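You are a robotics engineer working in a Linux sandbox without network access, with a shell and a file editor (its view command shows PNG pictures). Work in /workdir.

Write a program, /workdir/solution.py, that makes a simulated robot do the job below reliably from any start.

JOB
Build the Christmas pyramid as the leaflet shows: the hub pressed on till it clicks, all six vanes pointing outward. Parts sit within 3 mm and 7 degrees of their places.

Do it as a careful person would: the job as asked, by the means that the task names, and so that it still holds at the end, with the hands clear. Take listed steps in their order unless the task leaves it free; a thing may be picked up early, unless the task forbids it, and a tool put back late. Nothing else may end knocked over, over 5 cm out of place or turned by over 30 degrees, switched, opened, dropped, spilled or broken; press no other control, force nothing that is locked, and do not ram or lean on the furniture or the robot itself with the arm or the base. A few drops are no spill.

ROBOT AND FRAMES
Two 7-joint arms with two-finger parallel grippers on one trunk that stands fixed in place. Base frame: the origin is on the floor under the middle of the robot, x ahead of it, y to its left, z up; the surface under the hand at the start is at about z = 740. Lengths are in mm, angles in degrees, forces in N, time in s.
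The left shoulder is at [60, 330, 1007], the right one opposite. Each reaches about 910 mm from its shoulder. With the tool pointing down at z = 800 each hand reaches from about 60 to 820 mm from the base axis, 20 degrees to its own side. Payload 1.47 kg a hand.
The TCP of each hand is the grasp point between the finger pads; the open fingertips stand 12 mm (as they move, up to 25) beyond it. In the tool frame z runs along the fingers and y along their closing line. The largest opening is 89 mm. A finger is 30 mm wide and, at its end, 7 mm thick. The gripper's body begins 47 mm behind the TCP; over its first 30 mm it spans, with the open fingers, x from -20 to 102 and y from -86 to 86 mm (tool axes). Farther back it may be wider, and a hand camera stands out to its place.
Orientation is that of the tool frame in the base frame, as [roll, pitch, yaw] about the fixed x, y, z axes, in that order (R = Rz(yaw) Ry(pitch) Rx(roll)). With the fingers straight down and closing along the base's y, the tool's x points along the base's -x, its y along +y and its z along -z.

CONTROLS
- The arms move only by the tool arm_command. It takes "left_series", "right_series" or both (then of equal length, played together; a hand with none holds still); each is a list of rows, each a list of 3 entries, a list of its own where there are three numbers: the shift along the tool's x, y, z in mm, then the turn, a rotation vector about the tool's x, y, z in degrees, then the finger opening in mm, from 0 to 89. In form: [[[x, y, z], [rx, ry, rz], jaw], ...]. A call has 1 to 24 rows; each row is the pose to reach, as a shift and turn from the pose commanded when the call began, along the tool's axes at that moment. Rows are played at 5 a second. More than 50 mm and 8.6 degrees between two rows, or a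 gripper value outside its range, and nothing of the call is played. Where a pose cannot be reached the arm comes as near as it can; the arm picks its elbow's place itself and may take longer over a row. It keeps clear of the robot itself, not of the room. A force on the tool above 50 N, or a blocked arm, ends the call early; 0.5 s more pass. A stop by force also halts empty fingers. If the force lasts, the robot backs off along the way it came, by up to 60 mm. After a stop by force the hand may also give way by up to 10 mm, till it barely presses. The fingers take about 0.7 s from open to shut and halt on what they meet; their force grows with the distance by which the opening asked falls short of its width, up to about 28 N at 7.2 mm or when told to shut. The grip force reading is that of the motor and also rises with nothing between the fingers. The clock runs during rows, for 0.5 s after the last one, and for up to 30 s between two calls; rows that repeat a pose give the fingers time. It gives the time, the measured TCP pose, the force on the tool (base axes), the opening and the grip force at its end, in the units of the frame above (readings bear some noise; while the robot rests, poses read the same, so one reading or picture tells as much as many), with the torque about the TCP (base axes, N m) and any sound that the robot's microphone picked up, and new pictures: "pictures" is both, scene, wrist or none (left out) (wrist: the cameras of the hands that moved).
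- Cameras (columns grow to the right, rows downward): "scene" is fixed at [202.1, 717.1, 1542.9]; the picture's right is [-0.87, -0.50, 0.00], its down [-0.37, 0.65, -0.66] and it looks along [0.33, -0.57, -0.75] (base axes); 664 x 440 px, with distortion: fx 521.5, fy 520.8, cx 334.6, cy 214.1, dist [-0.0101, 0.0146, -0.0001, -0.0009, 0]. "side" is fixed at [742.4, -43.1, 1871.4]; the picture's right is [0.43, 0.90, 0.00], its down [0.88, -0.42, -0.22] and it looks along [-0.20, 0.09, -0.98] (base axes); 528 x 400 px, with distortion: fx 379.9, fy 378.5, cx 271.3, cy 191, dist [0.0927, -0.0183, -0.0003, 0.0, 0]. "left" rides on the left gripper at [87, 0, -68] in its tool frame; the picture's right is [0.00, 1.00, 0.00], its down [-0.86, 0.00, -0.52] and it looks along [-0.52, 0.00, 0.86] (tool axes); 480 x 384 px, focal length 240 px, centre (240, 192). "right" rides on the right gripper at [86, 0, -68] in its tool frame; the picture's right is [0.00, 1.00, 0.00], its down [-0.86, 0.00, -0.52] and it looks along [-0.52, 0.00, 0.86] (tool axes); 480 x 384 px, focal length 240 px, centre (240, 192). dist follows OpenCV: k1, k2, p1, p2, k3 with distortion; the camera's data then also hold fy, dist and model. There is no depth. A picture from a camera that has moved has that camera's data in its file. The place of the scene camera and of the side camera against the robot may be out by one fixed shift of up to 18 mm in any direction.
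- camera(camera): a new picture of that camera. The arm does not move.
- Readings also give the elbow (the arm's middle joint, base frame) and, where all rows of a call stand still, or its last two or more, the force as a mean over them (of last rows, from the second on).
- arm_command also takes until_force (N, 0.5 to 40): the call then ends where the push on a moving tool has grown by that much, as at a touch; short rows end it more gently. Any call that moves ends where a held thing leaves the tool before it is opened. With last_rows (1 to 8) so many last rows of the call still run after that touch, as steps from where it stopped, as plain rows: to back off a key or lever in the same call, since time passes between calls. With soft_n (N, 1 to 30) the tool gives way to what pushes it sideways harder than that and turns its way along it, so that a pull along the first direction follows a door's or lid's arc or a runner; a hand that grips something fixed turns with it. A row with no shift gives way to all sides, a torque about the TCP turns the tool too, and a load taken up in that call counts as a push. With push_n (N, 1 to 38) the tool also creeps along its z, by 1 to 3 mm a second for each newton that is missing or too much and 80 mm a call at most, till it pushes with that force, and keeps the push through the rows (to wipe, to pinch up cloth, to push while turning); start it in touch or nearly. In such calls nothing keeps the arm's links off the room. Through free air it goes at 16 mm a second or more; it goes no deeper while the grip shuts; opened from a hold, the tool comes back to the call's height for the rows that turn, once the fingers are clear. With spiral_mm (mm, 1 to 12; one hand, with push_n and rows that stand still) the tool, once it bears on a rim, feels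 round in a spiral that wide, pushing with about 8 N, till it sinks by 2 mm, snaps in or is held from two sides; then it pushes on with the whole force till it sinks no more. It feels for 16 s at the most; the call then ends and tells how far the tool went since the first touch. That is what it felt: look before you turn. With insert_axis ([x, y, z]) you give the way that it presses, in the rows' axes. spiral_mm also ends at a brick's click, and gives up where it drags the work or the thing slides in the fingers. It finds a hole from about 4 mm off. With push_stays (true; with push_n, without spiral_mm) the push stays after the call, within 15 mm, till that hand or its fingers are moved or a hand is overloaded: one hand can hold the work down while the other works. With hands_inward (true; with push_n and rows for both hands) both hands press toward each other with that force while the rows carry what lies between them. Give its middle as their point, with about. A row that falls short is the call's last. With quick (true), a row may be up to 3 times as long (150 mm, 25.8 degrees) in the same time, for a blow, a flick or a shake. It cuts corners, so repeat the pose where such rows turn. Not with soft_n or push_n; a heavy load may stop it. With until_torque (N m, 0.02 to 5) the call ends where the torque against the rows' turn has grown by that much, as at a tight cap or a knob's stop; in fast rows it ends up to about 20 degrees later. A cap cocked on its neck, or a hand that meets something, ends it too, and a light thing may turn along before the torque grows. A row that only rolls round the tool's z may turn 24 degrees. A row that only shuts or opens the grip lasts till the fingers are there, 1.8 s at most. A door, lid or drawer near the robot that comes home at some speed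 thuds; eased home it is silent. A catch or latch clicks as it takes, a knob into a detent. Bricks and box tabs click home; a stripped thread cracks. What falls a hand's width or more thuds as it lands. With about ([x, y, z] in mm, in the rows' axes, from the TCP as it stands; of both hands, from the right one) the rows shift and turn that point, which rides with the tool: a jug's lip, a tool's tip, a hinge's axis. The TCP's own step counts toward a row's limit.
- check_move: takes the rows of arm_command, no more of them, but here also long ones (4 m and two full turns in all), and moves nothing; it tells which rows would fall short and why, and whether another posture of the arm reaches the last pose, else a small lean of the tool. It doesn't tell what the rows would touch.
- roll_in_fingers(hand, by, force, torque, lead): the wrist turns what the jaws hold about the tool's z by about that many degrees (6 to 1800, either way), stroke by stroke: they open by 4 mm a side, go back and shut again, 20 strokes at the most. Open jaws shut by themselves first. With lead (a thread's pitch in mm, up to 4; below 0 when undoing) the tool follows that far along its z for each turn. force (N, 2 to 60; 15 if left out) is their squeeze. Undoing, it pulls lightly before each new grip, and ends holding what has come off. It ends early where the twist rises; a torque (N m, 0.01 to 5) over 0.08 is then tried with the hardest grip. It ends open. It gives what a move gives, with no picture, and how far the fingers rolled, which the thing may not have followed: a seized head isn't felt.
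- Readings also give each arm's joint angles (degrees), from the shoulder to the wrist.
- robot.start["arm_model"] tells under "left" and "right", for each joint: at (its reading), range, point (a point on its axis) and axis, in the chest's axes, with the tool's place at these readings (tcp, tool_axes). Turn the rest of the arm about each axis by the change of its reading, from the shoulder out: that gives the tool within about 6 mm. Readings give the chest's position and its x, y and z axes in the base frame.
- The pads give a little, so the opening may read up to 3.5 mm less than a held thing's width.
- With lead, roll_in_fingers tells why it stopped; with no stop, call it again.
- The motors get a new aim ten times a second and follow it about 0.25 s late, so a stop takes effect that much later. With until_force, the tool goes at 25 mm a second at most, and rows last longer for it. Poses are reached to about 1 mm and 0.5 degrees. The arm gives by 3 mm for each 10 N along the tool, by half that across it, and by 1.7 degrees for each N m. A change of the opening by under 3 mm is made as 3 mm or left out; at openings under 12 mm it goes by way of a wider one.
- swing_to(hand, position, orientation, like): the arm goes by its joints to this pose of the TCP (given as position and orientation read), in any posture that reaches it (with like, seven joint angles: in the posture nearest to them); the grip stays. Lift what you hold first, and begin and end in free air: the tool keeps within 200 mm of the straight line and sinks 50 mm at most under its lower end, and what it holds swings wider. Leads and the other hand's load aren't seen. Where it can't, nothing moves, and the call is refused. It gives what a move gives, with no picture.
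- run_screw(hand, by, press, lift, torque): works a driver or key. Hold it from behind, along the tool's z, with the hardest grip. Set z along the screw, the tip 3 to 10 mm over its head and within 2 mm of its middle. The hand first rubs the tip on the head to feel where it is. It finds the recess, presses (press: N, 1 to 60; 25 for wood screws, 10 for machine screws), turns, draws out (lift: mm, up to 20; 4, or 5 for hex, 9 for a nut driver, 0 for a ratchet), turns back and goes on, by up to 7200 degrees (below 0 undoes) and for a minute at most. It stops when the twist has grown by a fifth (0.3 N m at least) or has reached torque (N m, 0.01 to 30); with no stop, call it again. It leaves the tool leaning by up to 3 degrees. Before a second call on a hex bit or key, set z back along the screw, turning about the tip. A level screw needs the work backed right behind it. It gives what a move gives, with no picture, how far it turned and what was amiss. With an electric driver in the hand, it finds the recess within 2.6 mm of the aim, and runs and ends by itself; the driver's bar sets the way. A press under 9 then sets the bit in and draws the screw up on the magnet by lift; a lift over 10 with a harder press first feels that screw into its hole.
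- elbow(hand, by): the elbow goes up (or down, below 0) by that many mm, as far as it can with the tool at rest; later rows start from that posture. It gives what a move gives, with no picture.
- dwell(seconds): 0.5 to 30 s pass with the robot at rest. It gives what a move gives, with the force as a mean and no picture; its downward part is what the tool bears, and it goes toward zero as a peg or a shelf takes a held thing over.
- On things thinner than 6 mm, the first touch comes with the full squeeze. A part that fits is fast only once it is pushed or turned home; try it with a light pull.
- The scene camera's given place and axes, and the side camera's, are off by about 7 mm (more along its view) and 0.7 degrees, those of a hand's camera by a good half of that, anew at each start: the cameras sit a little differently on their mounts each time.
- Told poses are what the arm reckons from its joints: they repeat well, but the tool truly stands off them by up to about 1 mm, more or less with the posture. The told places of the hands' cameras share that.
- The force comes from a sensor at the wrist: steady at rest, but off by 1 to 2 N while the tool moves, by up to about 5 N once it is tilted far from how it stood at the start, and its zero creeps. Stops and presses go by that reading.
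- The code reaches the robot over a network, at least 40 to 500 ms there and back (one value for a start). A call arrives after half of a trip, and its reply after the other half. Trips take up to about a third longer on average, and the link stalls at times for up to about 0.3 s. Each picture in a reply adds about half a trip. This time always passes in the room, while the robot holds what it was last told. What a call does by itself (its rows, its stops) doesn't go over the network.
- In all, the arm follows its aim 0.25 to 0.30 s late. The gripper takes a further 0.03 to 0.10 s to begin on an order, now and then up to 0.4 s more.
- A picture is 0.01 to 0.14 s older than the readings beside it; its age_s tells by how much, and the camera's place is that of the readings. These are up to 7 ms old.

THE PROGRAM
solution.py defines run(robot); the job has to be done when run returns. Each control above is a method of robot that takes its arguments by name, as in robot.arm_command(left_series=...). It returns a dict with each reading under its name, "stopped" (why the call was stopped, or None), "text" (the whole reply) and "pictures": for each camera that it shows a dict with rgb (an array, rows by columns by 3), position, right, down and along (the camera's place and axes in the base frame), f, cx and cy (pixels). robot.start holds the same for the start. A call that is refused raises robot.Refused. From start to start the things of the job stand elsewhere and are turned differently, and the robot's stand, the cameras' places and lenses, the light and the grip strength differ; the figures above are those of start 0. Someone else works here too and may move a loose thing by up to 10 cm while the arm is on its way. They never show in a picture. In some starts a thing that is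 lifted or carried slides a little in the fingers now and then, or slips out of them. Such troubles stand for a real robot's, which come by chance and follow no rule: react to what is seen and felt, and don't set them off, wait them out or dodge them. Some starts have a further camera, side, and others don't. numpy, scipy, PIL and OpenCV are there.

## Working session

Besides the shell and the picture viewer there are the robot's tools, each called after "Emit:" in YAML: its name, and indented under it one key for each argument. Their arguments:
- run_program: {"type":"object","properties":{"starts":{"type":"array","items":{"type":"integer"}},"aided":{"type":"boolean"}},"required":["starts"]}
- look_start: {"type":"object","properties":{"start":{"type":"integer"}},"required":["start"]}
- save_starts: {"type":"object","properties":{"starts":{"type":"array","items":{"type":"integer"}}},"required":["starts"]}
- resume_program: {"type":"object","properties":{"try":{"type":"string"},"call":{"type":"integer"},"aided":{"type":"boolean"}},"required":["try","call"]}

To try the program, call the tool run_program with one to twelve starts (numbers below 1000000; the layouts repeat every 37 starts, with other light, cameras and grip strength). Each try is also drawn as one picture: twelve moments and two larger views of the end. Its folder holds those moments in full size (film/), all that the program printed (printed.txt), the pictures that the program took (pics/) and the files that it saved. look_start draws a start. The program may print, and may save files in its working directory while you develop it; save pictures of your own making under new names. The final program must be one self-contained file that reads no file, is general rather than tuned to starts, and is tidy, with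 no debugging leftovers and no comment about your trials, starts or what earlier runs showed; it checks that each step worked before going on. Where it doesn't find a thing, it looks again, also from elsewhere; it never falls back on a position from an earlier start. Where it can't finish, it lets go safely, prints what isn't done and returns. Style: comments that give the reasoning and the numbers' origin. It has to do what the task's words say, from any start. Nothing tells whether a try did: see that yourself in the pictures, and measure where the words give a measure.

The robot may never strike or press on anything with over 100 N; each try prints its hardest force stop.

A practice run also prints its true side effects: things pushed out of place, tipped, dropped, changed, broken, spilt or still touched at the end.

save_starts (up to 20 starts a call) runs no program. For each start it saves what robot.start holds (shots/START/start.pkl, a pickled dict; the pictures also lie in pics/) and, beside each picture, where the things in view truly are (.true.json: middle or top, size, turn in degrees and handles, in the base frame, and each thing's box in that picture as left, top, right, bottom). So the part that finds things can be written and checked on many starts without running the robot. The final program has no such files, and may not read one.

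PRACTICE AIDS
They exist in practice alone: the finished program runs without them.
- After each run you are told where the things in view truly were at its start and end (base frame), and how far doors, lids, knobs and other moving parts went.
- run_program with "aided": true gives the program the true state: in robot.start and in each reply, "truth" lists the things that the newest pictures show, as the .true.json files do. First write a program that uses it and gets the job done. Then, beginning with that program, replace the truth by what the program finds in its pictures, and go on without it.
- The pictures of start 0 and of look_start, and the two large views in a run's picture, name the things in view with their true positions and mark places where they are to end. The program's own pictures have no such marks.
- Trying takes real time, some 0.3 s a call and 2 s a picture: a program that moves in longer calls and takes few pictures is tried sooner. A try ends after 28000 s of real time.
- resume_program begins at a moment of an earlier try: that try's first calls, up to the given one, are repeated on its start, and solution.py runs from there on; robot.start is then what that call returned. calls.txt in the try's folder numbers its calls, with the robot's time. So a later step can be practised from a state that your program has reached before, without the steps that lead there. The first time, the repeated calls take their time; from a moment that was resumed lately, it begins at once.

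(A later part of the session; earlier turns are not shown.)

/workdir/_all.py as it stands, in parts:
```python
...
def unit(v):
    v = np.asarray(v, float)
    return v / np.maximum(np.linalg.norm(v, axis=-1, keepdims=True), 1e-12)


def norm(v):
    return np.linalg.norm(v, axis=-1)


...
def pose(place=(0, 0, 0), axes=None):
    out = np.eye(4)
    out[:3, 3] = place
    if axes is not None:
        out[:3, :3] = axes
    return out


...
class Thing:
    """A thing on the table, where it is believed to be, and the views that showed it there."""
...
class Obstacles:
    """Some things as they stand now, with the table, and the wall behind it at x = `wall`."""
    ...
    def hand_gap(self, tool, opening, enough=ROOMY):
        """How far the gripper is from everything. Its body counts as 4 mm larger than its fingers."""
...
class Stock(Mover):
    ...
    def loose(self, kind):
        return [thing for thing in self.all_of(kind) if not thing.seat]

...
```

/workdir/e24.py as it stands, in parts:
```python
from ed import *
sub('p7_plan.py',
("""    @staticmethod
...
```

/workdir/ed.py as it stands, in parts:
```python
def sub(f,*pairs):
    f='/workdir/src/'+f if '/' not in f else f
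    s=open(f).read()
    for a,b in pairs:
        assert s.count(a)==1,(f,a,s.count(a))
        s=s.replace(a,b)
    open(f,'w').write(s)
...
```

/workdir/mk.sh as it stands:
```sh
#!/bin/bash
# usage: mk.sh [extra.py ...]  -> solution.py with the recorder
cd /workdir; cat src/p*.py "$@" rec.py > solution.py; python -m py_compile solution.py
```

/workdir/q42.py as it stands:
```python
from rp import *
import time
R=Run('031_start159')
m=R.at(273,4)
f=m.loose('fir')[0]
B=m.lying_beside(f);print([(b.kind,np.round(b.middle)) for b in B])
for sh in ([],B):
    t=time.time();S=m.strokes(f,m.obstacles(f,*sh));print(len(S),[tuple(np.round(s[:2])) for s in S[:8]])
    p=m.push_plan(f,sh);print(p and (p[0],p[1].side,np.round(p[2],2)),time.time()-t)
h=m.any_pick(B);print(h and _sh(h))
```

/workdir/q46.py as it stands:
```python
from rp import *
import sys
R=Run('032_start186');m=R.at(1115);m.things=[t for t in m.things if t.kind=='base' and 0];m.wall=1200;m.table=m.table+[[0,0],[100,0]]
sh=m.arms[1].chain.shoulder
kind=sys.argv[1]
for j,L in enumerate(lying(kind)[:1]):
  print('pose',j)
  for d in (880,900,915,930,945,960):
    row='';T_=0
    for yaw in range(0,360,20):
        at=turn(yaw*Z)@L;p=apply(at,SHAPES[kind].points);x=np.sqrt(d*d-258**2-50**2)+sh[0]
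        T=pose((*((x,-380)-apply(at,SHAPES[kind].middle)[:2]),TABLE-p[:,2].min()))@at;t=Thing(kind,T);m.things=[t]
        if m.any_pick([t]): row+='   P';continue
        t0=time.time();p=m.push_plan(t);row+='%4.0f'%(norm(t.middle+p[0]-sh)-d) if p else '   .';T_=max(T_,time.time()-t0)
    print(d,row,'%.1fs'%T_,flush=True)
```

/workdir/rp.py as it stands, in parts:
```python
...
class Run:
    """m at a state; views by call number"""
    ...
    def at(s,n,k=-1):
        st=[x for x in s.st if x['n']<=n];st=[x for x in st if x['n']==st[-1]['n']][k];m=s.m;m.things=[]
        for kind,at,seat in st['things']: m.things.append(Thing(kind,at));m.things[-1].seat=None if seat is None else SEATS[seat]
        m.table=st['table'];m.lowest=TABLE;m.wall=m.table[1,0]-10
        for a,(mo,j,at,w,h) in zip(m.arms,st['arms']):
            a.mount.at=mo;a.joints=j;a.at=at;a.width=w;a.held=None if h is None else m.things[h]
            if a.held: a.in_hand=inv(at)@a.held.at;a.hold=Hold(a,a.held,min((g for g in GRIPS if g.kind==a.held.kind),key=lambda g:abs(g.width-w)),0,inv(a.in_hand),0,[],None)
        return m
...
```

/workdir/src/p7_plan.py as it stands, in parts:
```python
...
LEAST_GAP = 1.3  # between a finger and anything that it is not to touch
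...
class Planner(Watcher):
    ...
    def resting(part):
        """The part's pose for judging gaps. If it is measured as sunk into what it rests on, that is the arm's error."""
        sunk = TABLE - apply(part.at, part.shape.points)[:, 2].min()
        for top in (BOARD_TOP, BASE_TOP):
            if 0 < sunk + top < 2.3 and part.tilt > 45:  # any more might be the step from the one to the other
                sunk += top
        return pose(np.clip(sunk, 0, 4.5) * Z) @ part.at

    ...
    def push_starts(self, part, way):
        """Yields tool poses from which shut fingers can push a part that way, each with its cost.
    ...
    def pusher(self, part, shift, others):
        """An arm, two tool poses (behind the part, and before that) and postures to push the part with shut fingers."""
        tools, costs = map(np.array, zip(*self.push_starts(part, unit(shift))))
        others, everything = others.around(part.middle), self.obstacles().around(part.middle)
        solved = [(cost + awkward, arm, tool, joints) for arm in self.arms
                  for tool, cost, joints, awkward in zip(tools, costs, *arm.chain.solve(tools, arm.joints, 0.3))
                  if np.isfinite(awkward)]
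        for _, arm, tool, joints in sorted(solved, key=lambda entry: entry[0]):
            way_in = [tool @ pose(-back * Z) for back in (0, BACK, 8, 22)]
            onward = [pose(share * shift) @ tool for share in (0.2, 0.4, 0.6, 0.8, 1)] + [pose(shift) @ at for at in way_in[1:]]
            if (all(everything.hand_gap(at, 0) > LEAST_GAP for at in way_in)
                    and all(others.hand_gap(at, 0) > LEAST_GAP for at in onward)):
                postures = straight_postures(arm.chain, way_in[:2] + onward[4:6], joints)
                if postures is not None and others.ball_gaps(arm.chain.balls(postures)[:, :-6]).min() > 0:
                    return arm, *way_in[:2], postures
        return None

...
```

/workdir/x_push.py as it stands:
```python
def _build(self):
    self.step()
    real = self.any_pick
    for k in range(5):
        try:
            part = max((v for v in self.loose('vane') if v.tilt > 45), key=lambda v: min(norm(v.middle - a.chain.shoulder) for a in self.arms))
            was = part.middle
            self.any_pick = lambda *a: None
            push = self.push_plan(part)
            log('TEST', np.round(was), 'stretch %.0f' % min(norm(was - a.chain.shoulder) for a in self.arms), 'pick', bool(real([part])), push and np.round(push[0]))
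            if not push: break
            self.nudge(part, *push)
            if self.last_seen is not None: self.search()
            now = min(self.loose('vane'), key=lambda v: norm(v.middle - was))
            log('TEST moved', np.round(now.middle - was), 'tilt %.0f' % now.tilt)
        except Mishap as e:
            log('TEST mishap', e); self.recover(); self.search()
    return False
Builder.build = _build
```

```bash
cd /workdir && grep -n "^def pads" -B12 -A28 src/p2_models.py; cat > q47.py <<'E'
from rp import *
for run,ns in (('034_start186',(44,67,91,117)),('034_start183',(49,74,99,122)),('033_start189',(46,69,92,115,138))):
  R=Run(run)
  for n in ns:
    n0=max(x['n'] for x in R.st if x['n']<n);m=R.at(n0);t0=m.arms[1].at;p=min(m.loose('vane'),key=lambda v:norm(v.middle-t0[:3,3]));own=Obstacles([Thing('vane',p.at)],np.inf,-np.inf)
    t1=R.at(n,0).arms[1].at
    print(run,n,np.round([own.hand_gap(pose(s*(t1-t0)[:3,3])@t0,0) for s in np.linspace(0,1,11)],1),'x',t0[:3,0],'z',t0[:3,2])
E
OMP_NUM_THREADS=1 python q47.py
```

```text
65-    tip, y = fingertip(opening), opening * 0.5014 + 0.05
66-    return [apply(pose((0, y, tip - short - half_z)) @ turn(-90 * X), slab(half_x, half_z, rounding, ys))
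67-            for half_x, half_z, rounding, short, ys in ((14.6, 18.5, 2.4, 1.4, (0, 2)),
68-                                                        (16.2, 19.0, 4.5, 0.0, (2, 6.85)),
69-                                                        (8.1, 16.0, 4.0, 9.5, (6, 13.8)))]
70-
71-
72-def both_sides(pieces):
73-    return [corners * [1, side, 1] for side in (1, -1) for corners in pieces]
74-
75-
76-@lru_cache(maxsize=None)
77:def pads(opening):
78-    return Shape([(corners, BLACK) for corners in both_sides(finger_pieces(opening))])
79-
80-
81-def link_pieces(opening):
82-    """One finger's knuckle with its inner link, and the two legs of its outer link."""
83-    tip, y = fingertip(opening), opening / 2
84-    knuckle = box((-14.5, 14.5), (y + 2, y + 19), (tip - 53, tip - 38))
85-    elbow = box((-7.5, 7.5), (y + 28, min(y + 53, 62 + 0.55 * y)), (tip - 80, tip - 63))
86-    return [np.vstack([knuckle, box((-14.5, 14.5), (13, 27), (-75,))]),
87-            np.vstack([knuckle * [0.52, 1, 1], elbow]),
88-            np.vstack([elbow, box((-7.5, 7.5), (35,), (-100, -80))])]
89-
90-
91-@lru_cache(maxsize=None)
92-def links(opening):
93-    return Shape([(corners, BLACK) for corners in both_sides(link_pieces(opening))])
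94-
95-
96-# The gripper's housing and flange, the box on its back, the camera's strut, and the camera.
97-HOUSING = Shape([(np.vstack([box((-20, 20), (-46, 46), (-45,)), box((-28, 28), (-51, 51), (-90,)),
98-                             box((-38, 38), (-42, 42), (-150, -190))]), WHITE),
99-                 (box((-58, -25), (-15, 15), (-121, -80)), BLACK),
100-                 (np.vstack([box((35,), (-6, 6), (-127, -113)), box((86,), (-6, 6), (-95, -82))]), BLACK),
101-                 (apply(pose((93, 0, -81)) @ turn(-31 * Y), box((-15, 15), (-15, 15), (-15, 15))), BLACK)])
102-
103-
104-@lru_cache(maxsize=None)
105-def half_hand(opening):
034_start186 44 [ 1.4  0.9  0.5  0.3 -0.5 -1.3 -1.9 -1.9 -2.4 -2.  -2.3] x [0.73 0.19 0.65] z [ 0.5   0.5  -0.71]
034_start186 67 [ 1.5  1.1  0.5  0.1 -0.3 -0.9 -1.5 -2.1 -2.3 -2.1 -2.3] x [0.73 0.2  0.66] z [ 0.5   0.49 -0.71]
034_start186 91 [3.9 3.6 3.2 3.4 3.5 3.6 3.1 2.7 2.6 2.8 3. ] x [0.   0.82 0.58] z [ 0.5   0.5  -0.71]
034_start186 117 [4.1 3.7 3.6 3.8 4.  3.9 3.3 3.4 3.6 3.7 3.3] x [-0.    0.82  0.58] z [ 0.5   0.5  -0.71]
034_start183 49 [ 3.  -1.2 -2.2 -2.1 -1.3  1.4  5.5  9.4 13.1 16.7 20. ] x [0.7  0.18 0.69] z [ 0.71 -0.   -0.71]
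034_start183 74 [ 6.4  6.   6.   5.6  3.1  0.5 -0.6 -2.  -2.1 -2.4 -2.2] x [ 0.7  -0.18  0.69] z [ 0.7   0.   -0.71]
034_start183 99 [ 1.9  2.7  2.2  1.2  0.  -0.4 -1.7 -2.3 -2.5 -3.4 -3.3] x [ 0.45 -0.77  0.44] z [ 0.7   0.01 -0.71]
034_start183 122 [ 1.3  0.5  0.  -0.7 -1.8 -1.9 -2.1 -2.  -2.2 -2.1 -2.2] x [-0.25 -0.94 -0.25] z [ 0.71  0.   -0.71]
033_start189 46 [ 2.6  2.7  1.1 -1.3 -1.4 -1.8 -1.8 -0.8  0.2  1.9  3.6] x [ 0.58 -0.57  0.58] z [ 0.71 -0.   -0.71]
033_start189 69 [ 7.8  7.   5.8  4.6  2.7  1.3 -0.6 -2.2 -2.4 -2.4 -2.2] x [ 0.69 -0.19  0.69] z [ 0.71 -0.   -0.71]
033_start189 92 [ 6.2  4.5  3.3  1.6  0.6 -1.2 -1.8 -2.3 -2.4 -2.2 -2.3] x [0.66 0.38 0.65] z [ 0.71  0.   -0.71]
033_start189 115 [ 2.5  0.6 -1.6 -2.3 -2.1 -2.4 -2.  -0.2  2.1  4.4  6.4] x [ 0.69 -0.19  0.7 ] z [ 0.71  0.   -0.7 ]
033_start189 138 [ 9.4  7.1  5.1  3.7  1.3 -0.1 -2.7 -3.6 -2.3 -2.3 -2.3] x [ 0.65 -0.38  0.65] z [ 0.71 -0.   -0.71]
```

```bash
cd /workdir && cat > e25.py <<'E'
from ed import *
sub('p7_plan.py',
("""        tools, costs = map(np.array, zip(*self.push_starts(part, unit(shift))))
""","""        def meets_squarely(tool):
            \"\"\"Whether the gap closes at half the stroke's rate or more; if not, the fingers just graze the part.\"\"\"
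            gaps = np.array([own.hand_gap(pose(far * unit(shift)) @ tool, 0) for far in range(0, 19, 3)])
            touch = np.argmax(gaps < 0.5)
            return touch > 0 and gaps[touch - 1] - gaps[touch] > 1.5

        tools, costs = map(np.array, zip(*self.push_starts(part, unit(shift))))
        own = Obstacles([Thing(part.kind, self.resting(part))], np.inf, -np.inf)
"""),
("""            if (all(everything.hand_gap(at, 0) > LEAST_GAP for at in way_in)
""","""            if (all(everything.hand_gap(at, 0) > LEAST_GAP for at in way_in) and meets_squarely(tool)
"""))
E
python e25.py;  (OMP_NUM_THREADS=1 python q46.py vane > /tmp/o1 2>&1 &  OMP_NUM_THREADS=1 python q42.py 2>&1 | sed -n '3p;5,8p'; wait; cat /tmp/o1)
```

```text
None 6.491450786590576
(array([33.81,  9.06,  0.  ]), 'left', array([[  0.91,   0.31,  -0.26, 526.03],
       [  0.24,  -0.93,  -0.26, -75.24],
       [ -0.33,   0.18,  -0.93, 770.27],
       [  0.  ,   0.  ,   0.  ,   1.  ]])) 2.930196523666382
pose 0
880    P   P   P   P   P   P -25   P   P   P   P   P   P   P   P   P   P   P 1.2s
900    P -25   P   P   P   P -18   P   P   P   P   P   P   P   P   P   P   P 1.4s
915  -25 -25   P   P   P   P   .  -1   P   P   P   P   P  -1 -16 -49 -42 -18 1.6s
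930    .  -1 -25   P   P   .   .  -1  -1  -1   .   .   .   .  -1 -18 -25  -1 2.0s
945    .   .   .   .   .   .   .   .   .   .   .   .   .   .   .   .   .   . 2.2s
960    .   .   .   .   .   .   .   .   .   .   .   .   .   .   .   .   .   . 2.2s
```

```bash
cd /workdir && ./mk.sh x_push.py
```

```text
(no output)
```

Emit:
run_program:
  starts: [186,183]
  aided: true

```text
start 186: the program ran to its end; ended at 62 s after 37 calls; force stops 0; side effects: none; picture: runs/035_start186/film.png
truly, at the start (base frame, mm): pyramid base middle [716.0, -42.0, 760.0], turned -102.0 degrees; platter spindle middle [882.0, 252.0, 833.0], turned 71.0 degrees; little fir middle [606.0, 352.0, 770.0], turned 153.0 degrees; little fir middle [522.0, 164.0, 770.0], turned -160.0 degrees; little fir middle [746.0, 352.0, 770.0], turned -63.0 degrees; turned post middle [723.0, 210.0, 822.0], turned -90.0 degrees; turned post middle [723.0, 150.0, 822.0], turned -90.0 degrees; red bridge bar middle [562.0, -3.0, 748.0], turned -93.0 degrees; red candle middle [613.0, 270.0, 781.0], turned -90.0 degrees; red candle middle [613.0, 210.0, 781.0], turned -90.0 degrees; red candle middle [613.0, 150.0, 781.0], turned -90.0 degrees; red candle middle [668.0, 270.0, 781.0], turned -90.0 degrees; wooden vane middle [872.0, -44.0, 749.0], turned 83.0 degrees; wooden vane middle [758.0, -205.0, 759.0], turned -166.0 degrees; wooden vane middle [914.0, -381.0, 749.0], turned -91.0 degrees; wooden vane middle [703.0, -387.0, 768.0], turned -90.0 degrees
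truly, at the end (base frame, mm): pyramid base middle [716.0, -42.0, 760.0], turned -102.0 degrees; platter spindle middle [882.0, 252.0, 833.0], turned 71.0 degrees; little fir middle [606.0, 352.0, 770.0], turned 153.0 degrees; little fir middle [522.0, 164.0, 770.0], turned -160.0 degrees; little fir middle [746.0, 352.0, 770.0], turned -63.0 degrees; turned post middle [723.0, 210.0, 822.0], turned -90.0 degrees; turned post middle [723.0, 150.0, 822.0], turned -90.0 degrees; red bridge bar middle [562.0, -3.0, 748.0], turned -93.0 degrees; red candle middle [613.0, 270.0, 781.0], turned -90.0 degrees; red candle middle [613.0, 210.0, 781.0], turned -90.0 degrees; red candle middle [613.0, 150.0, 781.0], turned -90.0 degrees; red candle middle [668.0, 270.0, 781.0], turned -90.0 degrees; wooden vane middle [872.0, -44.0, 749.0], turned 83.0 degrees; wooden vane middle [758.0, -205.0, 759.0], turned -166.0 degrees; wooden vane middle [914.0, -381.0, 749.0], turned -91.0 degrees; wooden vane middle [703.0, -387.0, 768.0], turned -90.0 degrees
Not done: spindle, fir, post, bar, candle, hub, vane

start 183: the program ran to its end; ended at 260 s after 159 calls; force stops 0; side effects: none; picture: runs/035_start183/film.png
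truly, at the start (base frame, mm): pyramid base middle [626.0, 36.0, 760.0], turned -82.0 degrees; platter spindle middle [678.0, 415.0, 833.0], turned 158.0 degrees; little fir middle [587.0, 450.0, 770.0], turned 89.0 degrees; little fir middle [394.0, 382.0, 770.0], turned 180.0 degrees; little fir middle [466.0, 455.0, 751.0], turned 7.0 degrees; turned post middle [573.0, 310.0, 822.0], turned -90.0 degrees; turned post middle [573.0, 250.0, 822.0], turned -90.0 degrees; red bridge bar middle [430.0, 66.0, 748.0], turned 77.0 degrees; red candle middle [463.0, 370.0, 781.0], turned -90.0 degrees; red candle middle [463.0, 310.0, 781.0], turned -90.0 degrees; red candle middle [463.0, 250.0, 781.0], turned -90.0 degrees; red candle middle [518.0, 370.0, 781.0], turned -90.0 degrees; wooden vane middle [504.0, -153.0, 760.0], turned 16.0 degrees; wooden vane middle [593.0, -190.0, 768.0], turned -93.0 degrees; wooden vane middle [869.0, -209.0, 749.0], turned 6.0 degrees; wooden vane middle [427.0, -245.0, 749.0], turned -92.0 degrees
truly, at the end (base frame, mm): pyramid base middle [626.0, 36.0, 760.0], turned -82.0 degrees; platter spindle middle [678.0, 415.0, 833.0], turned 158.0 degrees; little fir middle [587.0, 450.0, 770.0], turned 89.0 degrees; little fir middle [394.0, 382.0, 770.0], turned 180.0 degrees; little fir middle [466.0, 455.0, 751.0], turned 7.0 degrees; turned post middle [573.0, 310.0, 822.0], turned -90.0 degrees; turned post middle [573.0, 250.0, 822.0], turned -90.0 degrees; red bridge bar middle [430.0, 66.0, 748.0], turned 77.0 degrees; red candle middle [463.0, 370.0, 781.0], turned -90.0 degrees; red candle middle [463.0, 310.0, 781.0], turned -90.0 degrees; red candle middle [463.0, 250.0, 781.0], turned -90.0 degrees; red candle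 middle [518.0, 370.0, 781.0], turned -90.0 degrees; wooden vane middle [504.0, -153.0, 760.0], turned 16.0 degrees; wooden vane middle [593.0, -190.0, 768.0], turned -93.0 degrees; wooden vane middle [829.0, -217.0, 749.0], turned -35.0 degrees; wooden vane middle [427.0, -245.0, 749.0], turned -92.0 degrees
Not done: spindle, fir, post, bar, candle, hub, vane
```

```bash
cd /workdir && ./mk.sh; for r in runs/035*; do echo $r; grep -v "refind\|found; missing\|search\|confirm\|^[0-9]* \[\|reach_in" $r/log.txt | cut -c1-120; done
```

```text
runs/035_start183
38 TEST [ 867. -209. 749.] stretch 856 pick True [-58. -16. 0.]
38 nudge vane right [-58. -16. 0.] tilt 45 [ 867. -209. 749.]
49 pushed [-58. -16. -0.] [-0.2 0.8 0.1]
66 TEST moved [ -9. -23. -1.] tilt 87
66 TEST [ 859. -233. 749.] stretch 845 pick True [-34. 9. 0.]
66 nudge vane right [-34. 9. 0.] tilt 45 [ 859. -233. 749.]
74 pushed [-34. 9. 0.] [-0.4 0.2 0.3]
91 TEST moved [ 2. 10. 0.] tilt 87
91 TEST [ 860. -223. 749.] stretch 848 pick True [-30. -18. 0.]
91 nudge vane right [-30. -18. 0.] tilt 45 [ 860. -223. 749.]
99 pushed [-29. -17. 1.] [0. 0.8 2.2]
116 TEST moved [-21. 1. 0.] tilt 87
116 TEST [ 840. -222. 749.] stretch 828 pick True [-34. 9. 0.]
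116 nudge vane right [-34. 9. 0.] tilt 45 [ 840. -222. 749.]
125 pushed [-33. 9. 0.] [-0.4 0.8 0.3]
140 TEST moved [-12. 5. -1.] tilt 86
140 TEST [ 828. -217. 749.] stretch 818 pick True [-30. 17. 0.]
140 nudge vane right [-30. 17. 0.] tilt 45 [ 828. -217. 749.]
144 TEST mishap the vane is not where it was
159 END False
runs/035_start186
35 TEST [873. -46. 749.] stretch 899 pick True None
37 END False
```

```bash
cd /workdir && ./mk.sh && python final.py && (OMP_NUM_THREADS=1 OPENBLAS_NUM_THREADS=1 timeout 560 python smoke.py 1 2>&1 | tail -4 & OMP_NUM_THREADS=1 OPENBLAS_NUM_THREADS=1 RATE=2 timeout 560 python fuzz.py 300 302 2>&1 | cut -c1-700 | tail -4; wait)
```

```text
unused in shape_in : _view
3321 lines; {120: 49, 125: 19, 130: 0, 140: 0}
1 True [] t 1702 cpu 105 rescue vane rw9l-50t37(1.3,1.7) False [872. -44. 7|  lay_down at [ 570. -586.  745.]|drag [-90.   0.   0.] rw20l-15t15(0.3,0.9)|search [] [626.67 -42.08 760.9 ]
```

```bash
cd /workdir && cp -r src /tmp/src_036 && (OMP_NUM_THREADS=1 OPENBLAS_NUM_THREADS=1 RATE=1.5 nohup nice timeout 2700 python fuzz.py 300 312 > /tmp/fuzz_a.txt 2>&1 &)
```

```text
(no output)
```

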